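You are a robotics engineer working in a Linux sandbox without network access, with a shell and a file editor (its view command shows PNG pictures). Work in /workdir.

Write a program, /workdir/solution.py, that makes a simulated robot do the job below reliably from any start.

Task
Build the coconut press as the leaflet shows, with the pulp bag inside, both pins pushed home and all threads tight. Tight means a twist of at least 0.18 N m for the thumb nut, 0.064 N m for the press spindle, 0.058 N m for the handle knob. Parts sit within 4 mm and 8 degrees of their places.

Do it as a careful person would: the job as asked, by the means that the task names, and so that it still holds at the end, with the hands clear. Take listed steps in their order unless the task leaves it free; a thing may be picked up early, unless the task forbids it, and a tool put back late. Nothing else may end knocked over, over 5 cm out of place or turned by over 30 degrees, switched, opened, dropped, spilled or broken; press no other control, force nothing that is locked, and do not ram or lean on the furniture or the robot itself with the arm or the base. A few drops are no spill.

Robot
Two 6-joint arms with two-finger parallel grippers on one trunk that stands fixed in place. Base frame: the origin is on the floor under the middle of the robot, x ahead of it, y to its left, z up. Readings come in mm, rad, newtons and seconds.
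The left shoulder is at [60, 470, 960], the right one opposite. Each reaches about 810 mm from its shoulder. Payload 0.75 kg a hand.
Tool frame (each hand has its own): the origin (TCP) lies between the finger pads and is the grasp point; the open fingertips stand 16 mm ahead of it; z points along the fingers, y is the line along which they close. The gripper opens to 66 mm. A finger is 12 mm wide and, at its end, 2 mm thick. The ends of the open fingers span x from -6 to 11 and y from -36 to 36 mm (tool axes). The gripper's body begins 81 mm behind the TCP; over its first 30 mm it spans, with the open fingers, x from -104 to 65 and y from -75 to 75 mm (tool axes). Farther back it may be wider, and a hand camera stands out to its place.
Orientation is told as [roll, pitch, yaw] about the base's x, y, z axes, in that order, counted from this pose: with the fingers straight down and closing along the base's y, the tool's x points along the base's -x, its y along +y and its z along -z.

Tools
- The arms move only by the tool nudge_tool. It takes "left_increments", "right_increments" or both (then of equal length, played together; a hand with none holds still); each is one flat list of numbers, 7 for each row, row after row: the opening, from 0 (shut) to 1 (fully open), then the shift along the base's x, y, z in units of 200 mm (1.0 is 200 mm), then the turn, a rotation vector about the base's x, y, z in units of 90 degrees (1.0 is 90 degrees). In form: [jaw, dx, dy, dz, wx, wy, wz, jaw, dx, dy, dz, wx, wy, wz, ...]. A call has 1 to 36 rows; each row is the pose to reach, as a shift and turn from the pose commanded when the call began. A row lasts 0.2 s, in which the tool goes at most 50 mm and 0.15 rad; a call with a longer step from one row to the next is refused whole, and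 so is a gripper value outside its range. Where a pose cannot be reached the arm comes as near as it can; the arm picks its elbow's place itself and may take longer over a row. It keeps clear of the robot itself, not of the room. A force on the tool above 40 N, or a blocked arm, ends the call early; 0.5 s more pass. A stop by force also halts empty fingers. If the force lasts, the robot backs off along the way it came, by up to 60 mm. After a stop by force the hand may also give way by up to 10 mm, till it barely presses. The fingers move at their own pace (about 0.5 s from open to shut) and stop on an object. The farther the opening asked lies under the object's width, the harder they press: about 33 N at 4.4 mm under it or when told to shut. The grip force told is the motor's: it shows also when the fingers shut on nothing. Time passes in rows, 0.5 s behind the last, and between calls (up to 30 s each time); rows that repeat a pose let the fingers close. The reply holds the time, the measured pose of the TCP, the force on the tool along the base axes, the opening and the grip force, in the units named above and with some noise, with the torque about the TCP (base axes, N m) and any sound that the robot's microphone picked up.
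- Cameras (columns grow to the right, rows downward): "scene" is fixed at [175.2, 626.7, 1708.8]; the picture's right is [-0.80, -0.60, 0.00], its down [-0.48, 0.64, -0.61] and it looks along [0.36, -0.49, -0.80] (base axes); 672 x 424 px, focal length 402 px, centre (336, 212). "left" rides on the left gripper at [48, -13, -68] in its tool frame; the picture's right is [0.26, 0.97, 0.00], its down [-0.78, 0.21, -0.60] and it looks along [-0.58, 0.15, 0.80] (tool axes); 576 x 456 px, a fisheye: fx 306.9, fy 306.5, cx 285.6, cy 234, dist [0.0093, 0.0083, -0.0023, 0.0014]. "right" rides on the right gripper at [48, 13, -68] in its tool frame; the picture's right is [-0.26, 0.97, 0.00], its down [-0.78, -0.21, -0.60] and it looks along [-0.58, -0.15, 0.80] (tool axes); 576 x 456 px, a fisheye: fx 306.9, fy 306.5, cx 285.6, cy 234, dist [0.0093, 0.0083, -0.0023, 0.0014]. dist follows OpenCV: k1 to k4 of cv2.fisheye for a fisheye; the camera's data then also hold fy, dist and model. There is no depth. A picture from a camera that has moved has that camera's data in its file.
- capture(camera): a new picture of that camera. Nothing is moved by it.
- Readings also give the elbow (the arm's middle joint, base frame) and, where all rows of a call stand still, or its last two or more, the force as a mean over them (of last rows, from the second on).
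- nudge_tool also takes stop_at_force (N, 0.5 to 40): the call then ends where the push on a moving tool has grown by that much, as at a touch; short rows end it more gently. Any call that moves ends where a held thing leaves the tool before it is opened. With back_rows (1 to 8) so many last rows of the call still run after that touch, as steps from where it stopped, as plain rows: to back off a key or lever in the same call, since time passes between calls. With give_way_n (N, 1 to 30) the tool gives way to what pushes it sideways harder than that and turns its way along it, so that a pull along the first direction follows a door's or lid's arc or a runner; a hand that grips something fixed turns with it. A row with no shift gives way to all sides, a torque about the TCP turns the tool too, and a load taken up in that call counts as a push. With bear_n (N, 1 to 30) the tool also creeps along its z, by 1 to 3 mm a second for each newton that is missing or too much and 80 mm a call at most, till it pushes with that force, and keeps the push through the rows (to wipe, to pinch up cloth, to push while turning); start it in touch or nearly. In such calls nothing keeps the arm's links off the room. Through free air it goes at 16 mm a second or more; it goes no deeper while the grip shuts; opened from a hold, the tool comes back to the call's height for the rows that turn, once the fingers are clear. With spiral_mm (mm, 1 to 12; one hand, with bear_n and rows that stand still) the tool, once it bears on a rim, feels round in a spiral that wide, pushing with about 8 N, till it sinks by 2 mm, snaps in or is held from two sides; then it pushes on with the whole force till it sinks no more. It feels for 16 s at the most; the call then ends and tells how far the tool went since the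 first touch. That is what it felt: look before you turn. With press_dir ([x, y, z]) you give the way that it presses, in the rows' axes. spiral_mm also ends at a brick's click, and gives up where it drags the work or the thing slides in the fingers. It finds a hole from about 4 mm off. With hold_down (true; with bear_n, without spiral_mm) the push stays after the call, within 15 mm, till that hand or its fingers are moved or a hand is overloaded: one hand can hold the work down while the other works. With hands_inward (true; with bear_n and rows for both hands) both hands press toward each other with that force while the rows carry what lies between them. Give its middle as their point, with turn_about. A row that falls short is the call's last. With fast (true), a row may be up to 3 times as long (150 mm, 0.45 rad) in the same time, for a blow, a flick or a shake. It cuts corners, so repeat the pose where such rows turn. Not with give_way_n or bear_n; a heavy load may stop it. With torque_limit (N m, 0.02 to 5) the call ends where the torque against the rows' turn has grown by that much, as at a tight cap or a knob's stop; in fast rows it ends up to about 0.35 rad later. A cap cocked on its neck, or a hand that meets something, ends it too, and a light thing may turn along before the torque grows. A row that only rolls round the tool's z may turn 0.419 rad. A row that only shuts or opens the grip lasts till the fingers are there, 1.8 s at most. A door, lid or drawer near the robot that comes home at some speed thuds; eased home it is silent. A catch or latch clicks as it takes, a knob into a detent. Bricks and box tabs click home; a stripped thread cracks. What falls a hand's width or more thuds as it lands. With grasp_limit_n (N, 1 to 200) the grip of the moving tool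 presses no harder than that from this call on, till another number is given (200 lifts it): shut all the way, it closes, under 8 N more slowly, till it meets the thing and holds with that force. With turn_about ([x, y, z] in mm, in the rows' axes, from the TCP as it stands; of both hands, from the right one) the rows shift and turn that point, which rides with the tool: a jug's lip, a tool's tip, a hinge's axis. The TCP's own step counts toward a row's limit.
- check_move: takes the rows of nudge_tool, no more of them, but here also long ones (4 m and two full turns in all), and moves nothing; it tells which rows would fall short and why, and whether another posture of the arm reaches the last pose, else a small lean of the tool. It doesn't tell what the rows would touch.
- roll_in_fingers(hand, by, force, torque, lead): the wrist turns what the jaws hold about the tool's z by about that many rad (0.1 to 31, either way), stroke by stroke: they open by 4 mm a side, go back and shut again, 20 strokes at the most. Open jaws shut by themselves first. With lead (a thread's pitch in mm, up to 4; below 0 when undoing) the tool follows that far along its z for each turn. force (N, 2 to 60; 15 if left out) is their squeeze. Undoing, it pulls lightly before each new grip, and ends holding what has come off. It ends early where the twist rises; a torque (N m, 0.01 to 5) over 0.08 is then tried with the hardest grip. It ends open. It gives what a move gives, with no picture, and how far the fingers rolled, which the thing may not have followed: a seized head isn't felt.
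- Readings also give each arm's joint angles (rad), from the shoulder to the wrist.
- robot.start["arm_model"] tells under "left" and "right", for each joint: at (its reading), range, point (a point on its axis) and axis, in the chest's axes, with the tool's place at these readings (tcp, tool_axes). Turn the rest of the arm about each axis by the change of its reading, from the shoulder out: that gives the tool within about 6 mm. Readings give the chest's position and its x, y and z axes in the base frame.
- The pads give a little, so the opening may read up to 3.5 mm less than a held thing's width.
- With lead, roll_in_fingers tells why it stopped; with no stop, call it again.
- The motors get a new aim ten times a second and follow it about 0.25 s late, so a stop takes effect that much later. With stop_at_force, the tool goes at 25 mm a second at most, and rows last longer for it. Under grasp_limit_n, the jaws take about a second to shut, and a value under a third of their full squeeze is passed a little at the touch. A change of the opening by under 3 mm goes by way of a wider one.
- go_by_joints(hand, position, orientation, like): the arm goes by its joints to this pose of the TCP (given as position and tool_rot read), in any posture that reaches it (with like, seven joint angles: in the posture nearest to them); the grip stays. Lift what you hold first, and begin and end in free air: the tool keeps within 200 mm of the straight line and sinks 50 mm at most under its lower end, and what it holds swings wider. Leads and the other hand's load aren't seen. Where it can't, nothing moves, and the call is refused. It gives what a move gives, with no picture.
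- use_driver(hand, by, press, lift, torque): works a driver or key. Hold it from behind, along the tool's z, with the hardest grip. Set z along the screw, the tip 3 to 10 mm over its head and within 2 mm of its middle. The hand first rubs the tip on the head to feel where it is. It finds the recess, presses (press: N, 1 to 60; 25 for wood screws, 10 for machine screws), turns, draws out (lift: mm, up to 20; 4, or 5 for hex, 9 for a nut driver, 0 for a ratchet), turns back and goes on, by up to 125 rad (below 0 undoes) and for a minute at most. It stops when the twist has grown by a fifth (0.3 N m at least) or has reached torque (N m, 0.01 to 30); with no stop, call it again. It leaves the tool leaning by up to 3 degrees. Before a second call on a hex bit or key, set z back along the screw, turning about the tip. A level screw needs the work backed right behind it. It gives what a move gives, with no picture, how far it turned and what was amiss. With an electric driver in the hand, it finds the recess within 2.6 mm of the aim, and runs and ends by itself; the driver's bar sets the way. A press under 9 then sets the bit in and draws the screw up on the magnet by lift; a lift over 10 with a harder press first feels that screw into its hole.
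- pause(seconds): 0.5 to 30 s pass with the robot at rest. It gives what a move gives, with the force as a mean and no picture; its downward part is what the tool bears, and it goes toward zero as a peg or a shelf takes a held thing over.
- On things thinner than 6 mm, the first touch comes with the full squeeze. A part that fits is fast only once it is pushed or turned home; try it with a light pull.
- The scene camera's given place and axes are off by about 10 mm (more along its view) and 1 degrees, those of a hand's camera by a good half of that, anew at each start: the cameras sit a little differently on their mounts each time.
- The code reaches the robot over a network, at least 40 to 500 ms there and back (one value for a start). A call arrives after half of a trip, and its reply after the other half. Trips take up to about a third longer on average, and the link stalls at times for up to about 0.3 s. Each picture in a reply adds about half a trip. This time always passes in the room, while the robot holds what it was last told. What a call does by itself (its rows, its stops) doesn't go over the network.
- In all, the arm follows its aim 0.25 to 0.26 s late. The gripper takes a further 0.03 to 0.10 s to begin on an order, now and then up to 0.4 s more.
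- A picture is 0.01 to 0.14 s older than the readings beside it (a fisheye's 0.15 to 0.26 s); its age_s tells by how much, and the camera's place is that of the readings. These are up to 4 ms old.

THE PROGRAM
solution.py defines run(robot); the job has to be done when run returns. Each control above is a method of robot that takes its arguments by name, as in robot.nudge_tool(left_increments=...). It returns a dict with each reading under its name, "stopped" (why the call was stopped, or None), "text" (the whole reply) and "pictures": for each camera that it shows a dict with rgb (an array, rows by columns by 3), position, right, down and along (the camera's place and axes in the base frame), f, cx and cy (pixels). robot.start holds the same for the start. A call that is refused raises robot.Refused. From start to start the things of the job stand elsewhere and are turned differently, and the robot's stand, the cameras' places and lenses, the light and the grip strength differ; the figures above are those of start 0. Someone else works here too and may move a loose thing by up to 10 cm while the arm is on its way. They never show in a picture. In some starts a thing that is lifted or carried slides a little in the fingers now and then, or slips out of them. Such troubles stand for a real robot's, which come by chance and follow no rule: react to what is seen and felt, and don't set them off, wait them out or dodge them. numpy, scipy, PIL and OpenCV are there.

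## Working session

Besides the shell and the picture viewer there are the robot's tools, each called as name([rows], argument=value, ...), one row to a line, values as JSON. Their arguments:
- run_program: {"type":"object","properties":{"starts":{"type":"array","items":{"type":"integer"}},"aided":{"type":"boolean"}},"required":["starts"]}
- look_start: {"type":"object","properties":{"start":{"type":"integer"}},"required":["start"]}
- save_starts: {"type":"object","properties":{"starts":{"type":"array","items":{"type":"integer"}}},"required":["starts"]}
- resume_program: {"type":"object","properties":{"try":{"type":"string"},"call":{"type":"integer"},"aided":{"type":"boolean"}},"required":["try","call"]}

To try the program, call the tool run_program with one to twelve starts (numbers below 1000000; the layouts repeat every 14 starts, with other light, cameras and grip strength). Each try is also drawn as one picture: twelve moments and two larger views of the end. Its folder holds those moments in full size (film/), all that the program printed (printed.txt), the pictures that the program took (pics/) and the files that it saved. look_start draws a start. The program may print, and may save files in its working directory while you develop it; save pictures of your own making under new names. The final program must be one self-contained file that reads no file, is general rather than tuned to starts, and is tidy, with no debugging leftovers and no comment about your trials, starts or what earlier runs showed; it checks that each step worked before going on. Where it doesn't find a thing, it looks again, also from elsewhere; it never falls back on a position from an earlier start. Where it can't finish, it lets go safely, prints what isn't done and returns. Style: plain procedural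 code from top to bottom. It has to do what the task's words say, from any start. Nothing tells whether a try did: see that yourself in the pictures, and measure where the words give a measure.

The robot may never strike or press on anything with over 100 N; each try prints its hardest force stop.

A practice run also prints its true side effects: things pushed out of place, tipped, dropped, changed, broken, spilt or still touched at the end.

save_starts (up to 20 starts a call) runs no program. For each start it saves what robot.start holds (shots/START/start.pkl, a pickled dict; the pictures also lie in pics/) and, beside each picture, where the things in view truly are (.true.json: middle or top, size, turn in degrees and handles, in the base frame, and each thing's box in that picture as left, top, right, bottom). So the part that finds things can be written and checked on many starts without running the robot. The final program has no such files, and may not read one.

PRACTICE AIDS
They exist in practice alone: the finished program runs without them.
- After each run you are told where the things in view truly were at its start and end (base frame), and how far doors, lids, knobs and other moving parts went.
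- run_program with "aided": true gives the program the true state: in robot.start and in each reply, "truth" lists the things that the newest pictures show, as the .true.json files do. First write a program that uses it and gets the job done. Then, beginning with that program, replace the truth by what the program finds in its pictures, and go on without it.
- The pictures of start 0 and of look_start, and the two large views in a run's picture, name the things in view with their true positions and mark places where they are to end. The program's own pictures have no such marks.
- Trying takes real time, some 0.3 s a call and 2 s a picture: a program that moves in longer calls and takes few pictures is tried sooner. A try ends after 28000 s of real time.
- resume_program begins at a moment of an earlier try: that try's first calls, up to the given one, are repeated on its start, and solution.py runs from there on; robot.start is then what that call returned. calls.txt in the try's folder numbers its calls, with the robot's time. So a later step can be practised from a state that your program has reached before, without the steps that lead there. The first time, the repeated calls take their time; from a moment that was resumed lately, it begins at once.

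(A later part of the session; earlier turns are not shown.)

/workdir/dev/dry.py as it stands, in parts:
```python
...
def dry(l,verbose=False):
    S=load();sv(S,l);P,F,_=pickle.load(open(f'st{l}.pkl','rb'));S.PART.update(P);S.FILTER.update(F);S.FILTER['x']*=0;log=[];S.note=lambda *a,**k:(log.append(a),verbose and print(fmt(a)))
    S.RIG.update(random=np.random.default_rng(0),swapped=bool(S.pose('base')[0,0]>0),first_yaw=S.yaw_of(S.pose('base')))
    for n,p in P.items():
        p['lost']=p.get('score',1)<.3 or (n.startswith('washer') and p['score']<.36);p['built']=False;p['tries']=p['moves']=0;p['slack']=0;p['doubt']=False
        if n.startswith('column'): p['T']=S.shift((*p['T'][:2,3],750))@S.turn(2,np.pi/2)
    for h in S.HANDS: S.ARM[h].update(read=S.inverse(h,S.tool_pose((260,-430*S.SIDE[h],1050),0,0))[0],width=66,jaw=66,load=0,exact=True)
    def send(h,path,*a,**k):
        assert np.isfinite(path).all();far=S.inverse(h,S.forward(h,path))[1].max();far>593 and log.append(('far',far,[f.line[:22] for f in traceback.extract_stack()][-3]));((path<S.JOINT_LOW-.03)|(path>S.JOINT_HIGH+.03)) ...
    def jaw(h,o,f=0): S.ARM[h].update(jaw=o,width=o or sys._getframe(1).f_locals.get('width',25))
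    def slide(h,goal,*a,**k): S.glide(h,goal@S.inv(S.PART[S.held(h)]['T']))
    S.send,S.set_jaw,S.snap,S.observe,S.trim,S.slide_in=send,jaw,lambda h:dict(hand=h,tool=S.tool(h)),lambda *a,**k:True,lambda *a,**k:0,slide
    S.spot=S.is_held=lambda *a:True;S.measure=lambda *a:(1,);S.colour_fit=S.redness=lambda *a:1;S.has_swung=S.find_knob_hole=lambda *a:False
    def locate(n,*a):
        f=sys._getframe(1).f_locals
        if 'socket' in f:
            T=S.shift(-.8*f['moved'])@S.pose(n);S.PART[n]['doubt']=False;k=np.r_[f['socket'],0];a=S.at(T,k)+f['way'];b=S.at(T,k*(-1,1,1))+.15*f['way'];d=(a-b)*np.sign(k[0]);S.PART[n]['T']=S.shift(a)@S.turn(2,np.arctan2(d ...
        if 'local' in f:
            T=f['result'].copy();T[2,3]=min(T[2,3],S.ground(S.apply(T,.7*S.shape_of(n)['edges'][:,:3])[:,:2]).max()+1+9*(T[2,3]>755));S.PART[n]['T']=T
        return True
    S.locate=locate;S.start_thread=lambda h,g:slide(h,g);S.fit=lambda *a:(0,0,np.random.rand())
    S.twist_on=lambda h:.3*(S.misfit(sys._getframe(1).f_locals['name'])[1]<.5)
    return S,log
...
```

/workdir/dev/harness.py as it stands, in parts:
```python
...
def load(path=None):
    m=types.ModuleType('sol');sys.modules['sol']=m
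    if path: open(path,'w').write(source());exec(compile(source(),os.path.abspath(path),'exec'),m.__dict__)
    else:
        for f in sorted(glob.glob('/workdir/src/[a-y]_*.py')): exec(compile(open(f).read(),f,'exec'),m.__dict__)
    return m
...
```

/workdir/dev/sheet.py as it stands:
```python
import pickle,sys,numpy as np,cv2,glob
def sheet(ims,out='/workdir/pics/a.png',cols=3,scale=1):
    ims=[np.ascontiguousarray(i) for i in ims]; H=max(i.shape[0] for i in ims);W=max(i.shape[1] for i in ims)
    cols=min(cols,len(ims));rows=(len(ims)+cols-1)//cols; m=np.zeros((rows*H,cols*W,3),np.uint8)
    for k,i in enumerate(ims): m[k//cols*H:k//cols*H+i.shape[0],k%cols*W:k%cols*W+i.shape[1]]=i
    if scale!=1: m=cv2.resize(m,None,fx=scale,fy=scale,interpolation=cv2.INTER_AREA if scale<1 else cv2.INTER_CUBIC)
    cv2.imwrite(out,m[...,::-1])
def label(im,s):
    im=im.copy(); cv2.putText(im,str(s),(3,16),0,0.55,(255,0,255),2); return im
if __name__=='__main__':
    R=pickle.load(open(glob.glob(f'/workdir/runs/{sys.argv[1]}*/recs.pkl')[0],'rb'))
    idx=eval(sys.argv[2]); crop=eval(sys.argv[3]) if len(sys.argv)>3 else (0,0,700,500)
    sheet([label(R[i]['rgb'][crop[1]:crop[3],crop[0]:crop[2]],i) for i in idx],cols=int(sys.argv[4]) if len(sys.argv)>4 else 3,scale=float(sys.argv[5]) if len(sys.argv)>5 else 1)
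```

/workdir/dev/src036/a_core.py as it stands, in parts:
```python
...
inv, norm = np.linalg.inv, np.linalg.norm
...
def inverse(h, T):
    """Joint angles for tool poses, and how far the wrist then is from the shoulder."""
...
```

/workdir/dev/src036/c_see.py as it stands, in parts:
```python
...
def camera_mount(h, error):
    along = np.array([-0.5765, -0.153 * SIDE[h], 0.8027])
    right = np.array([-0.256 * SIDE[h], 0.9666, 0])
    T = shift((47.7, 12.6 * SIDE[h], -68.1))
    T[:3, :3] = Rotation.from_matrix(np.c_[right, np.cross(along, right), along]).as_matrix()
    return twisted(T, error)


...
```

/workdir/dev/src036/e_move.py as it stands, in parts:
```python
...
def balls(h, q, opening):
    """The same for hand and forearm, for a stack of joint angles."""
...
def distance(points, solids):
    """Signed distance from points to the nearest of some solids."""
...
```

```bash
cd /workdir; cat dev/off.py; grep -n "def find_knob_hole" -B1 -A75 src/f_survey.py; grep -n "def rests_of" -A16 src/*.py; grep -n "knob" src/b_shapes.py; for n in 1666 1669 1674; do cat runs/036_start128/pics/${n}_right.json | cut -c1-170; echo; done
```

```text
from harness import *
from sheet import sheet,label
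def runof(l): return f'0{"09" if l<12 else "10"}_start{l+14}'
def survey_pics(S,l):
    R=Replay(runof(l),S);S.start_up(R);pics=[];truth={}
    while R.n+1<len(R.L):
        n,kw,_=R.L[R.n+1]
        if n=='capture': pics.append(S.snap(kw['camera']));truth.update({(t['name'],round(t['centre'][0]/6),round(t['centre'][1]/6)):t for t in R.truth})
        else: S.take_reply(R.nudge_tool())
    return pics,list(truth.values())
def overlay(S,pic,items,scale=2,crop=None):
    im=cv2.resize(pic['rgb'],None,fx=scale,fy=scale,interpolation=cv2.INTER_CUBIC)
    for k,(name,T) in enumerate(items):
        for u in S.expected_edges(pic,name,T)[0]: cv2.circle(im,(int(((u[0]+.5)*scale-.5)*8),int(((u[1]+.5)*scale-.5)*8)),7,[(255,0,255),(0,60,255),(255,255,0)][k%3],-1,cv2.LINE_AA,3)
    if crop is not None: im=im[max(0,int(crop[1]*scale)):int(crop[3]*scale),max(0,int(crop[0]*scale)):int(crop[2]*scale)]
    return im
def sv(S,l):
    pics,truth,A,P,F=pickle.load(open(f'/workdir/dev/sv{l}.pkl','rb'));S.ARM.update(A);S.PART.clear();S.PART.update(P);S.FILTER.update(F);S.RIG['front'],S.RIG['wall']=S.pose('rack')[:2,3]-(200,378);return pics,truth
def crops(S,pics,P,n=2,half=40,scale=3):
    """n best crops round a point"""
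    P=np.array([P],float);ok=[p for p in pics if S.sample(p['clear'],S.pixels(p,P))[0]]
    ok.sort(key=lambda p:S.norm(p['camera'][:3,3]-P));out=[]
    for p in ok[:n]:
        u=S.pixels(p,P)[0];out.append(cv2.resize(cv2.getRectSubPix(p['rgb'],(2*half,2*half),tuple(map(float,u))),None,fx=scale,fy=scale,interpolation=cv2.INTER_CUBIC))
    return out
def side(S,p,T,r,z0,z1,k=4,name=None):
    """picture laid on the plane through the part's axis that faces the camera; ticks every 10 mm"""
    e=S.at(S.inv(T),p['camera'][:3,3]);u=np.cross([0,0,1],e);u/=S.norm(u)
    a,z=np.arange(-r,r,1/k),np.arange(z1,z0,-1/k)
    im=cv2.remap(p['rgb'],np.float32(S.pixels(p,S.apply(T,a[None,:,None]*u+z[:,None,None]*S.UP))),None,cv2.INTER_CUBIC)
    for t in range(-(-z0//10)*10,z1,10): y=int((z1-t)*k);im[y:y+1,:10]=255;im[y:y+1,int(r*k)-1:int(r*k)+2]=(255,0,255);cv2.putText(im,str(t),(10,y+4),0,.35,(255,255,0))
    for t in range(-(r//10)*10,r,10): im[:8,int((t+r)*k)]=255
    cv2.putText(im,'el%d'%np.degrees(np.arctan2(e[2]-(z0+z1)/2,S.norm(e[:2]))),(30,20),0,.4,(255,0,255))
    return im
def pack(ims,W=1200,out='/workdir/pics/a.png'):
    rows=[[]]
    for i in ims:
        if sum(j.shape[1] for j in rows[-1])+i.shape[1]>W: rows.append([])
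        rows[-1].append(i)
    R=[np.hstack([np.pad(i,((0,max(j.shape[0] for j in r)-i.shape[0]),(0,0),(0,0))) for i in r]) for r in rows if r];w=max(r.shape[1] for r in R)
    cv2.imwrite(out,np.vstack([np.pad(r,((0,0),(0,w-r.shape[1]),(0,0))) for r in R])[...,::-1])
def seen_pics(S,run,pred):
    """(pic,name,T,match,call) for logged sightings"""
    n0=int(open(rundir(run)+'/n0').read());seen={}
    for s in stream(rundir(run)+'/seen.pkl'):
        if pred(s): seen.setdefault(s[0],[]).append(s)
    out=[];w={}
    for n,(name,kw,r) in enumerate(calls(run,False),n0):
        if 'left_width' in r: w={h:r[h+'_width'] for h in S.HANDS}
        if name=='capture' and n in seen and len(seen[n])<8:
            h=kw['camera'];p=dict(r['pictures'][h]);T=S.shift(p['position']);T[:3,:3]=S.Rotation.from_matrix(np.c_[p['right'],p['down'],p['along']]).as_matrix()
            p.update(hand=h,width=w[h],read=S.inverse(h,T@S.inv(S.camera_mount(h,np.zeros(6))))[0],rgb=cv2.GaussianBlur(cv2.imdecode(p['rgb'],1),(0,0),.6));S.attend(p)
            for s in seen[n]: out.append((dict(p,camera=s[4]),s[1],s[3],s[2],n))
    return out
def flat(S,p,T,a0,a1,b0,b1,k):
    """picture laid on the x-y plane of T"""
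    a,b=np.arange(a0,a1,1/k),np.arange(b1,b0,-1/k)
    im=cv2.remap(p['rgb'],np.float32(S.pixels(p,S.apply(T,np.stack(np.broadcast_arrays(a[None],b[:,None],0),-1)))),None,cv2.INTER_CUBIC);im=np.uint8(255*(im/255)**.7)
    for t in range(-(-b0//10)*10,b1,10): y=int((b1-t)*k);im[y:y+1,:10]=255;cv2.putText(im,str(t),(10,y+4),0,.35,(255,255,0))
    for t in range(-(-a0//10)*10,a1,10): im[:8,int((t-a0)*k)]=255
    return im
159-
160:def find_knob_hole():
161-    """Look closely at those ends of the knob that can be seen: the one with the hole has a spot in its middle."""
162-    def spottedness(T):
163-        total = 0
164-        for pic in pics:
165-            (_, inner, seen), (_, outer, _) = [in_sight(pic, 'knob', T, ring(r, -0.3, n=16)[:, :3]) for r in (1.3, 6.5)]
166-            contrast = np.ptp([np.median(np.log(sample(pic['rgb'], uv)[:, 0] + 8.)) for uv in (inner, outer)])
167-            eye = at(inv(T), pic['camera'][:3, 3])
168-            total += seen.all() * (contrast - (0.15 if lying else 0.35)) * (eye[2] / norm(eye)) ** 2
169-        return total
170-
171-    pics, lying = [], abs(pose('knob')[2, 2]) < 0.5
172-    for way in (1, -1) if lying else (1,):
173-        pics.append(steadied(look_at(at(pose('knob'), 8 * UP), 60, free_hands(), side=way * pose('knob')[:3, 2])))
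174-        observe(pics[-1], 'knob')
175-    ends = [pose('knob'), pose('knob') @ shift(16 * UP) @ turn(0, np.pi)]
176-    note('KNOB HOLE', *map(spottedness, ends), ends[0][:3, 2])  #DEV
177-    PART['knob']['T'] = max(ends, key=spottedness)
178-
179-
180-def glance(point, count):
181-    """Pictures of a place from several sides."""
182-    pics = []
183-    for _ in range(count):
184-        pics.append(steadied(look_at(point, 170, free_hands(), pics)))
185-    return pics
186-
187-
188-def look_round(name, poses):
189-    """Search close pictures for a part, at and round the given poses. Gives the best score and pose."""
190-    pics = glance(at(poses[0], shape_of(name)['paint'].mean(0)), 4)
191-    found = search(pics, name, rests_of(name, True), poses[0][:3, 3]) + [judge(pics, name, T) for T in poses]
192-    score, T = ranked(found)[0]
193-    note('LOCATE', name, score, T[:3, 3], T[2, 2])  #DEV
194-    if name.startswith('column'):
195-        T = with_hole_found(pics, name, T)
196-    return score, with_axis_found(pics, T) if name == 'knob' else T, pics
197-
198-
199-def locate(name, poses=(), pics=None):
200-    """Find a part: round the given poses, else all over the table, with a close look at the likeliest places."""
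201-    found = [look_round(name, poses)] if len(poses) else [(0,)]
202-    if found[0][0] < SURE:
203-        pics = pics or review(survey(), ['rack', 'board', 'base'])
204-        for score, T in search(pics, name, rests_of(name, True))[:3]:
205-            if ranked(found)[0][0] < SURE and score > 0.22 and min(norm(T[:3, 3] - SHOULDER[h]) for h in HANDS) < 820:
206-                found.append(look_round(name, [T]))
207-    if ranked(found)[0][0] < (SURE if name.startswith('washer') else 0.3):
208-        PART[name].update(lost=name != 'base' and not PART[name]['built'], doubt=False)
209-        return False
210-    _, T, pics = ranked(found)[0]
211-    if name == 'base':
212-        change = levelled(T, TABLE) @ inv(pose(name))
213-        for part in [PART[name]] + [part for part in PART.values() if part['built']]:
214-            part.update(T=change @ part['T'], doubt=False)
215-        slacken(name, 3)
216-        review(pics, ['rack', 'board', 'base'])
217-    else:
218-        put(name, T, LOOSE)
219-    if name == 'knob':
220-        find_knob_hole()
221-    return True
222-
223-
224-def take_stock():
225-    """Find all parts, and look closely at those that are in doubt. One that lies hidden is sought when it is needed."""
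226-    pics, unsure = calibrate(), {}
227-    for name in BY_SIZE:
228-        score, T = search(pics, name, rests_of(name))[0]
229-        put(name, with_hole_found(pics, name, T) if name.startswith('column') else T, LOOSE)
230-        PART[name]['lost'] = score < 0.25
231-        may_lean = name == 'knob' or (name.split()[0] in SMALL and (T[2, 2] < 0.95 or leaning(T[:3, 3], UP)))
232-        if may_lean or (score < SURE and name != 'leaflet'):
233-            note('STOCK', name, score)  #DEV
234-            unsure[name] = score
235-    for name in unsure:
src/f_survey.py:122:def rests_of(name, fallen=False):
src/f_survey.py-123-    """The ways in which a part may rest on a level place."""
src/f_survey.py-124-    rests = {'leaflet': [turn(1, 30 * DEG)],
src/f_survey.py-125-             'pin': [shift((50, 0, 15)) @ turn(1, -90 * DEG), shift((50, 0, 2)) @ turn(1, -81 * DEG)][:1 + fallen],
src/f_survey.py-126-             'column': [np.eye(4), shift((90, 0, 7)) @ turn(1, -90 * DEG)][:1 + fallen],
src/f_survey.py-127-             'nut': [np.eye(4), shift((7, 0, 13.7)) @ turn(1, -90 * DEG)],
src/f_survey.py-128-             'knob': [np.eye(4), shift((8, 0, 12)) @ turn(1, -90 * DEG)],
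src/f_survey.py-129-             'spindle': [np.eye(4), shift((45, 0, 8)) @ turn(1, -84 * DEG)]}
src/f_survey.py-130-    return rests.get(name.split()[0], [np.eye(4)])
src/f_survey.py-131-
src/f_survey.py-132-
src/f_survey.py-133-def with_hole_found(pics, name, T):
src/f_survey.py-134-    """A column's pose, turned by a quarter if need be: its cross hole looks grey, and faces the front in the rack."""
src/f_survey.py-135-    def greyness(U):
src/f_survey.py-136-        faces = [(pic, *in_sight(pic, name, U, line((0, y, 21), (0, y, 48), 16)[:, :3])) for pic in pics for y in (-7.3, 7.3)]
src/f_survey.py-137-        tints = [np.log(sample(pic['rgb'], uv) + 8.) @ (-1, 0, 1) for pic, _, uv, seen in faces if seen[5:].all()]
src/f_survey.py-138-        return sum(tint[:8].max() - tint[8:].max() for tint in tints) + 5 * abs(U[2, 2] * U[:3, 1] @ pose('rack')[:3, 0])
117:    'knob': shape([ring(11.5, 16, n=32), ring(12, 0, n=28), ring(2.7, 0, n=14), flanks(12, 0, 15)], [tube(0, 12, 0, 14.5), tube(0, 10, 0, 16)],
{"position": [362.3, -401.4, 843.6], "right": [-0.8613, -0.5002, 0.0888], "down": [-0.1577, 0.4294, 0.8893], "along": [-0.483, 0.752, -0.4486], "f": 306.9, "cx": 285.6, "

{"position": [353.8, -391.7, 816.6], "right": [-0.8616, -0.4989, 0.0937], "down": [-0.1709, 0.4591, 0.8718], "along": [-0.4779, 0.7351, -0.4809], "f": 306.9, "cx": 285.6,

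{"position": [351.5, -388.8, 841.5], "right": [-0.8568, -0.5069, 0.0942], "down": [-0.1688, 0.4484, 0.8778], "along": [-0.4872, 0.7362, -0.4697], "f": 306.9, "cx": 285.6,
```

```bash
cd /workdir/dev; sed -i 's/S.spot=S.is_held=lambda \*a:True;/S.spot=S.is_held=lambda *a:True;S.measure=lambda *a:(1,);S.colour_fit=S.redness=lambda *a:1;/' dry.py; nproc; python - <<'E'
from off import *
import json
S=load()
for run,f,h in (('036_start134','367_right','right'),('036_start134','405_right','right'),('036_start134','349_right','right'),('036_start135','617_left','left')):
    j=json.load(open(f'/workdir/runs/{run}/pics/{f}.json'));C=np.eye(4);C[:3,:3]=np.array([j['right'],j['down'],j['along']]).T;C[:3,3]=j['position']
    T=C@S.inv(S.camera_mount(h,np.zeros(6)));q=S.inverse(h,T[None])[0];P,r=S.balls(h,q,14)
    print(f,T[:3,3].round(),T[:3,0].round(2),T[:3,2].round(2),q.round(2),(S.distance(P,S.TRUNK)-r)[0,-18:].round())
    print(P[0,-13:].round().tolist())
print(S.JOINT_LOW,S.JOINT_HIGH)
E
```

```text
2
367_right [346. -14. 858.] [-0.5  0.1 -0.9] [ 0.8 -0.2 -0.5] [[ 1.3  0.8  1.4 -1.1  1.2  2.1]] [ 79.  83.  88.  93.  98.  57.  59. 158. 127.  74.  64.  77. 171. 185. 185. 156. 128.  99.]
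[[257.0, 18.0, 854.0], [252.0, 15.0, 882.0], [297.0, -3.0, 995.0], [281.0, 0.0, 968.0], [259.0, 4.0, 923.0], [216.0, 12.0, 937.0], [178.0, 20.0, 960.0], [120.0, -222.0, 1128.0], [130.0, -181.0, 1100.0], [140.0, -139.0, 1071.0], [150.0, -98.0, 1042.0], [160.0, -57.0, 1014.0], [170.0, -16.0, 985.0]]
405_right [346. -14. 858.] [-0.5  0.1 -0.9] [ 0.8 -0.2 -0.5] [[ 1.3  0.8  1.4 -1.1  1.3  2.1]] [ 77.  82.  87.  92.  97.  57.  58. 156. 125.  72.  62.  75. 171. 185. 183. 154. 126.  97.]
[[257.0, 18.0, 853.0], [251.0, 15.0, 880.0], [294.0, -3.0, 995.0], [279.0, 0.0, 967.0], [258.0, 4.0, 922.0], [214.0, 13.0, 935.0], [176.0, 21.0, 958.0], [119.0, -220.0, 1127.0], [129.0, -179.0, 1098.0], [139.0, -138.0, 1069.0], [148.0, -97.0, 1040.0], [158.0, -56.0, 1012.0], [168.0, -15.0, 983.0]]
349_right [344. -15. 899.] [-0.5  0.1 -0.9] [ 0.8 -0.2 -0.5] [[ 1.3  0.7  1.4 -1.1  1.3  2. ]] [106. 109. 113. 116. 120.  71.  84. 191. 160. 105. 103. 118. 177. 190. 211. 187. 162. 137.]
[[254.0, 17.0, 895.0], [249.0, 14.0, 923.0], [295.0, -3.0, 1036.0], [279.0, -1.0, 1009.0], [257.0, 3.0, 964.0], [214.0, 11.0, 978.0], [176.0, 19.0, 1001.0], [116.0, -236.0, 1148.0], [126.0, -192.0, 1123.0], [136.0, -149.0, 1098.0], [146.0, -106.0, 1073.0], [157.0, -63.0, 1048.0], [167.0, -19.0, 1023.0]]
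617_left [467. -67. 792.] [-0.1  0.8 -0.5] [ 0.1 -0.5 -0.8] [[ 0.8  1.1  0.8  0.4  0.8 -0.8]] [315. 285. 255. 226. 196. 239. 242. 268. 260. 243. 246. 251. 156. 175. 181. 192. 208. 228.]
[[440.0, 16.0, 830.0], [445.0, 9.0, 857.0], [468.0, -82.0, 937.0], [464.0, -56.0, 920.0], [458.0, -16.0, 889.0], [453.0, 16.0, 922.0], [449.0, 40.0, 960.0], [257.0, 253.0, 1047.0], [289.0, 216.0, 1032.0], [322.0, 180.0, 1018.0], [355.0, 144.0, 1003.0], [387.0, 108.0, 988.0], [420.0, 72.0, 973.0]]
[-0.9 -1.3  0.2 -2.3  0.2 -2.9] [1.7 1.2 2.9 2.3 2.1 2.9]
```

```bash
cd /workdir; for r in $(ls runs | cut -d_ -f1 | sort -u | tail -12); do d=$(ls -d runs/${r}_* | head -1); echo $r n=$(ls -d runs/${r}_* | wc -l) sol=$(stat -c %y $d/solution.py | cut -c12-19) end=$(for x in runs/${r}_*; do echo -n "$(stat -c %y $x/calls.txt | cut -c12-16)/$(tail -1 $x/calls.txt | cut -d' ' -f2 | cut -d. -f1) "; done); done; sed -n 139,159p src/f_survey.py; sed -n 235,240p src/f_survey.py; grep -n "4100" -B12 -A22 dev/harness.py; cat dev/mk.py; grep -n "def snap" -A32 src/c_see.py;  grep -n "def in_sight" -A22 src/c_see.py; grep -n "def fit" -A12 src/c_see.py; grep -n "'pin'" -A2 src/b_shapes.py
```

```text
025 n=1 sol=05:53:28 end=00:00/2534
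026 n=1 sol=06:46:46 end=00:00/2670
027 n=12 sol=07:39:22 end=00:00/814 00:00/1166 00:00/1173 00:00/3395 00:00/1081 00:00/2851 00:00/1625 00:00/1212 00:00/1355 00:00/1451 00:00/3448 00:00/1460
028 n=1 sol=10:02:48 end=00:00/15
029 n=1 sol=10:03:23 end=00:00/15
030 n=12 sol=10:30:27 end=00:00/2288 00:00/2779 00:00/3243 00:00/1647 00:00/2187 00:00/1567 00:00/1978 00:00/2533 00:00/3990 00:00/2120 00:00/1947 00:00/1472
031 n=6 sol=12:40:17 end=00:00/388 00:00/184 00:00/230 00:00/163 00:00/161 00:00/237
032 n=6 sol=12:56:35 end=00:00/4137 00:00/4394 00:00/1780 00:00/3152 00:00/2110 00:00/3446
033 n=10 sol=15:39:04 end=00:00/161 00:00/179 00:00/292 00:00/154 00:00/170 00:00/159 00:00/493 00:00/195 00:00/174 00:00/173
034 n=6 sol=16:15:46 end=00:00/401 00:00/472 00:00/298 00:00/344 00:00/422 00:00/339
035 n=12 sol=16:36:50 end=00:00/923 00:00/3073 00:00/1775 00:00/3356 00:00/3032 00:00/3461 00:00/3389 00:00/2901 00:00/3150 00:00/4007 00:00/3715 00:00/2979
036 n=12 sol=19:21:17 end=00:00/3921 00:00/3859 00:00/3666 00:00/3966 00:00/3333 00:00/3039 00:00/3346 00:00/1440 00:00/2232 00:00/3920 00:00/3879 00:00/2111

    note('hole', greyness(T), greyness(T @ turn(2, np.pi / 2)))  #DEV
    return max(T, T @ turn(2, np.pi / 2), key=greyness)


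def with_axis_found(pics, T):
    """The knob's pose, with the axis that best explains how wide its red patch is in each direction."""
    centre, ways = at(T, 8 * UP), ring(1, 0, n=18, arc=(0, 180))[:, :2]
    yaws, tilts = np.reshape(np.meshgrid(np.arange(0, 360, 10), (0, 20, 35, 50, 90)), (2, -1)) * DEG
    poses = shift(centre) @ turn(2, yaws) @ turn(1, tilts) @ shift(-8 * UP)
    grid, errors = np.stack(np.meshgrid(*[np.linspace(-24, 24, 192)] * 2), -1), np.zeros(len(poses))
    for pic in pics:
        plane = np.linalg.svd([centre - pic['camera'][:3, 3]])[2][1:]
        view = cv2.remap(pic['rgb'], np.float32(pixels(pic, centre + grid @ plane)), None, cv2.INTER_LINEAR)
        patches = cv2.connectedComponents(np.uint8(likeness(view, 'red') > 0.5))[1]
        patch, cos = np.bincount(patches[76:116, 76:116].ravel()).argmax(), np.abs(poses[:, :3, 2] @ (ways @ plane).T)
        widths = 2.5 + 13.5 * cos + 21.5 * np.sqrt(np.maximum(1 - cos ** 2, 0))
        errors += (patch > 0) * np.minimum(np.std(np.ptp(grid[patches == patch] @ ways.T, axis=0) - widths, axis=1), 2)
    return fit(pics, 'knob', poses[errors.argmin()], np.diag([2.5, 2.5, 3, 0.02, 0.02, 0.02]) ** 2)[0]


    for name in unsure:
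        locate(name, [pose(name)] if unsure[name] > SURE else [], review(pics, []))
    RIG.update(swapped=bool(pose('base')[0, 0] > 0), first_yaw=yaw_of(pose('base')))

20-    def note(s,*a,seen=None):
21-        if seen:
22-            if not seen[3]: return
23-            with open('seen.pkl','ab') as f: pickle.dump((s.n,seen[1],seen[3],seen[2],seen[0]['camera'],np.float32(s.S.expected_edges(*seen[:3])[0])),f)
24-        print('%d %.0f'%(s.n,s.t),fmt(a),file=s.log,flush=True)
25-    def put(s,name,kw,r):
26-        r=dict(r);r['pictures']={c:{**p,'rgb':cv2.imencode('.png',p['rgb'])[1]} for c,p in (r.get('pictures') or {}).items()}
27-        pickle.dump((name,kw,r),s.f);s.f.flush()
28-    def __getattr__(s,name):
29-        def call(**kw):
30-            r=getattr(s.robot,name)(**kw);s.n+=1;s.t=r.get('t',s.t);s.truth=r.get('truth',s.truth);s.put(name,kw,r)
31-            s.stops+=bool(r.get('stopped'))
32:            if s.t>4100 or s.stops>70: raise Capped('t %.0f stops %d'%(s.t,s.stops))
33-            for l in r.get('text','').split('\n'):
34-                if not re.match(r'(stops so far|t:|left_|right_|chest|taken|(left|right) joints allow|$)',l): s.note('TEXT',l[:170])
35-            return r
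36-        return call
37-    def checkpoint(s,tag):
38-        S=s.S;os.makedirs('ck',exist_ok=True);s.note('CHECKPOINT',tag,'cpu',time.process_time())
39-        np.save(f'ck/{s.n}.npy',key(S.RIG['reply']))
40-        pickle.dump(({k:v for k,v in S.RIG.items() if k not in('robot','after','check')},S.ARM,S.PART,S.FILTER),open(f'ck/{s.n}.pkl','wb'))
41-def restore(S,path,robot):
42-    for d,v in zip((S.RIG,S.ARM,S.PART,S.FILTER),pickle.load(open(path,'rb'))): d.clear();d.update(v)
43-    S.RIG['robot']=robot
44-def rundir(run): return glob.glob(f'/workdir/runs/{run}')[0]
45-def calls(run,decode=True):
46-    with open(rundir(run)+'/calls.pkl','rb') as f:
47-        while True:
48-            try: name,kw,r=pickle.load(f)
49-            except Exception: return
50-            if decode:
51-                for p in r['pictures'].values(): p['rgb']=cv2.imdecode(p['rgb'],1)
52-            yield name,kw,r
53-class Replay:
54-    """feeds recorded replies back; moves are matched loosely, captures in order"""
import sys,re
from harness import source
src=source()
if sys.argv[1]=='dev':
    h=open('/workdir/dev/harness.py').read()
    h=re.sub(r"def source\(\):.*",lambda m:"def source(): return "+repr(src),h,count=1)
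    out=h+"""
@guarded
def run(robot):
    S=load('sol.py');tap=Tap(robot,S);S.RIG['check']=tap.checkpoint;S.run(tap);tap.checkpoint('end')
"""
else:
    out=''.join(l for l in src.splitlines(True) if '#DEV' not in l)
    out=re.sub(r'\n+(?=# -----)','\n\n\n',out);out=re.sub(r'\n{4,}','\n\n\n',out).rstrip()+'\n'
open(sys.argv[2] if sys.argv[2:] else '/workdir/solution.py','w').write(out);compile(out,'s','exec');print(len(out.splitlines()),'lines')
97:def snap(h):
98-    """A new picture from a hand's camera."""
99-    pic = dict(RIG['robot'].capture(camera=h)['pictures'][h])
100-    T = shift(pic['position'])
101-    T[:3, :3] = Rotation.from_matrix(np.c_[pic['right'], pic['down'], pic['along']]).as_matrix()
102-    pic.update(hand=h, width=ARM[h]['width'], read=inverse(h, T @ inv(camera_mount(h, np.zeros(6))))[0],
103-               rgb=balanced(cv2.GaussianBlur(np.asarray(pic['rgb'], np.uint8), (0, 0), 0.6), ARM[h]['gain']))
104-    ARM[h]['read'], pic['other arm'] = pic['read'], balls_now(OTHER[h])
105-    attend(pic)
106-    return pic
107-
108-
109-def shade(points, eye, solids, skin):
110-    """Which points the solids, less a skin, hide from the eye."""
111-    ray = eye - points
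112-    ray = np.where(np.abs(ray) < 1e-9, 1e-9, ray)
113-    hidden = np.zeros(len(points), bool)
114-
115-    def slab(axis, low, high):
116-        return np.sort([(low - points[:, axis]) / ray[:, axis], (high - points[:, axis]) / ray[:, axis]], axis=0)
117-
118-    def cylinder(centre, radius):
119-        start = points[:, :2] - centre
120-        a, b = (ray[:, :2] ** 2).sum(1), (start * ray[:, :2]).sum(1)
121-        root = np.sqrt(np.maximum(b * b - a * ((start ** 2).sum(1) - radius ** 2), 0))
122-        return np.array([-b - root, root - b]) / a
123-
124-    for is_round, x, y, a, b, z0, z1 in solids:
125-        spans = [cylinder((x, y), b - skin)] if is_round else [slab(0, x - a + skin, x + a - skin),
126-                                                               slab(1, y - b + skin, y + b - skin)]
127-        spans = np.array(spans + [slab(2, z0 + skin, z1 - skin)])
128-        enter, leave = spans[:, 0].max(0, initial=0), spans[:, 1].min(0, initial=1)
129-        hit = leave > enter
137:def in_sight(pic, name, T, local):
138-    """For points of a part: their places in the room and in the picture, and whether they can be seen."""
139-    eye, points = pic['camera'][:3, 3], apply(T, local)
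140-    uv = pixels(pic, points)
141-    if name == 'fingers':
142-        return points, uv, np.all((uv > 8) & (uv < np.array(pic['clear'].shape[::-1]) - 8), axis=1)
143-    centres, radii = pic['other arm'][0][0] - eye, pic['other arm'][1]
144-    far = norm(points - eye, axis=1, keepdims=True)
145-    along = (points - eye) @ centres.T / far
146-    behind_arm = (along > 0) & (along < far) & ((centres ** 2).sum(1) - along ** 2 < (radii + 1) ** 2)
147-    seen = sample(pic['clear'], uv) & ~behind_arm.any(1)
148-    others = [(other, pose(other)) for other, part in PART.items() if other != name and not part['lost']]
149-    for other, U in [(name, T)] + others:
150-        if not seen.any():
151-            break
152-        sight, off = T[:3, 3] - eye, U[:3, 3] - eye
153-        apart = norm(off - sight * np.clip(off @ sight / (sight @ sight), 0, 1))
154-        if apart < shape_of(other)['radius'] + shape_of(name)['radius']:
155-            start = points[seen] if other == name else points[seen] + (eye - points[seen]) * 0.015
156-            skin = -1.2 if other != name and PART[other]['holder'] == pic['hand'] else 0.25
157-            seen[seen] = ~shade(apply(inv(U), start), at(inv(U), eye), shape_of(other)['solids'], skin)
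158-    return points, uv, seen
159-
235:def fit(pics, name, T, cov):
236-    """Fit a part's edges to pictures. Gives its pose, the information on it, and the share of edges that matched."""
237-    def look_at(U):
238-        pairs = [(pic, expected_edges(pic, name, U)) for pic in pics]
239-        return [pair for pair in pairs if len(pair[1][0]) >= 10]
240-
241-    pairs = look_at(T)
242-    if not pairs:
243-        return T, None, 0.
244-    twist, prior = best_twist(*zip(*pairs), cov), inv(cov + 1e-12 * np.eye(6))
245-    fewest = 0.8 * sum(len(view[0]) for _, view in pairs)
246-    for window in (3, 1.8, 1.2, 1):
247-        pairs = look_at(twisted(T, twist))
77:    'pin': shape([flanks(7.9, 39, 59, 8), flanks(2.8, 8, 36, 12), flanks(2.3, 3, 5, 2), ring(6.8, 61, n=24), ring(6.2, 37, n=24),
78-                  ring(0.8, 0, n=6)], [tube(0, 7.8, 38.5, 59.5), tube(0, 6.2, 37, 61), tube(0, 2.7, 8, 40)],
79-                 'red', [ring(8, 45, n=10), ring(8, 55, n=10)], 12, 2),
```

```bash
cd /workdir/dev; python - <<'E'
import cv2,numpy as np
d='/workdir/runs/036_start134/pics/'
def c(f,x,y,r=90):
    im=cv2.imread(d+f);im=cv2.copyMakeBorder(im,200,200,200,200,0)[y+200-r:y+200+r,x+200-r:x+200+r];im=cv2.resize(im,(500,500),interpolation=cv2.INTER_CUBIC);im=np.uint8(255*(im/255)**.7);cv2.putText(im,f,(4,16),0,.6,(255,0,255),1);return im
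I=[c('385_left.png',260,160,80),c('389_left.png',290,140,70),c('395_left.png',290,140,70),c('367_right.png',230,100,130),c('345_right.png',250,200,200),c('339_right.png',250,200,200)]
cv2.imwrite('/workdir/pics/k.png',np.vstack([np.hstack(I[:3]),np.hstack(I[3:])]))
E
```

```text
(no output)
```

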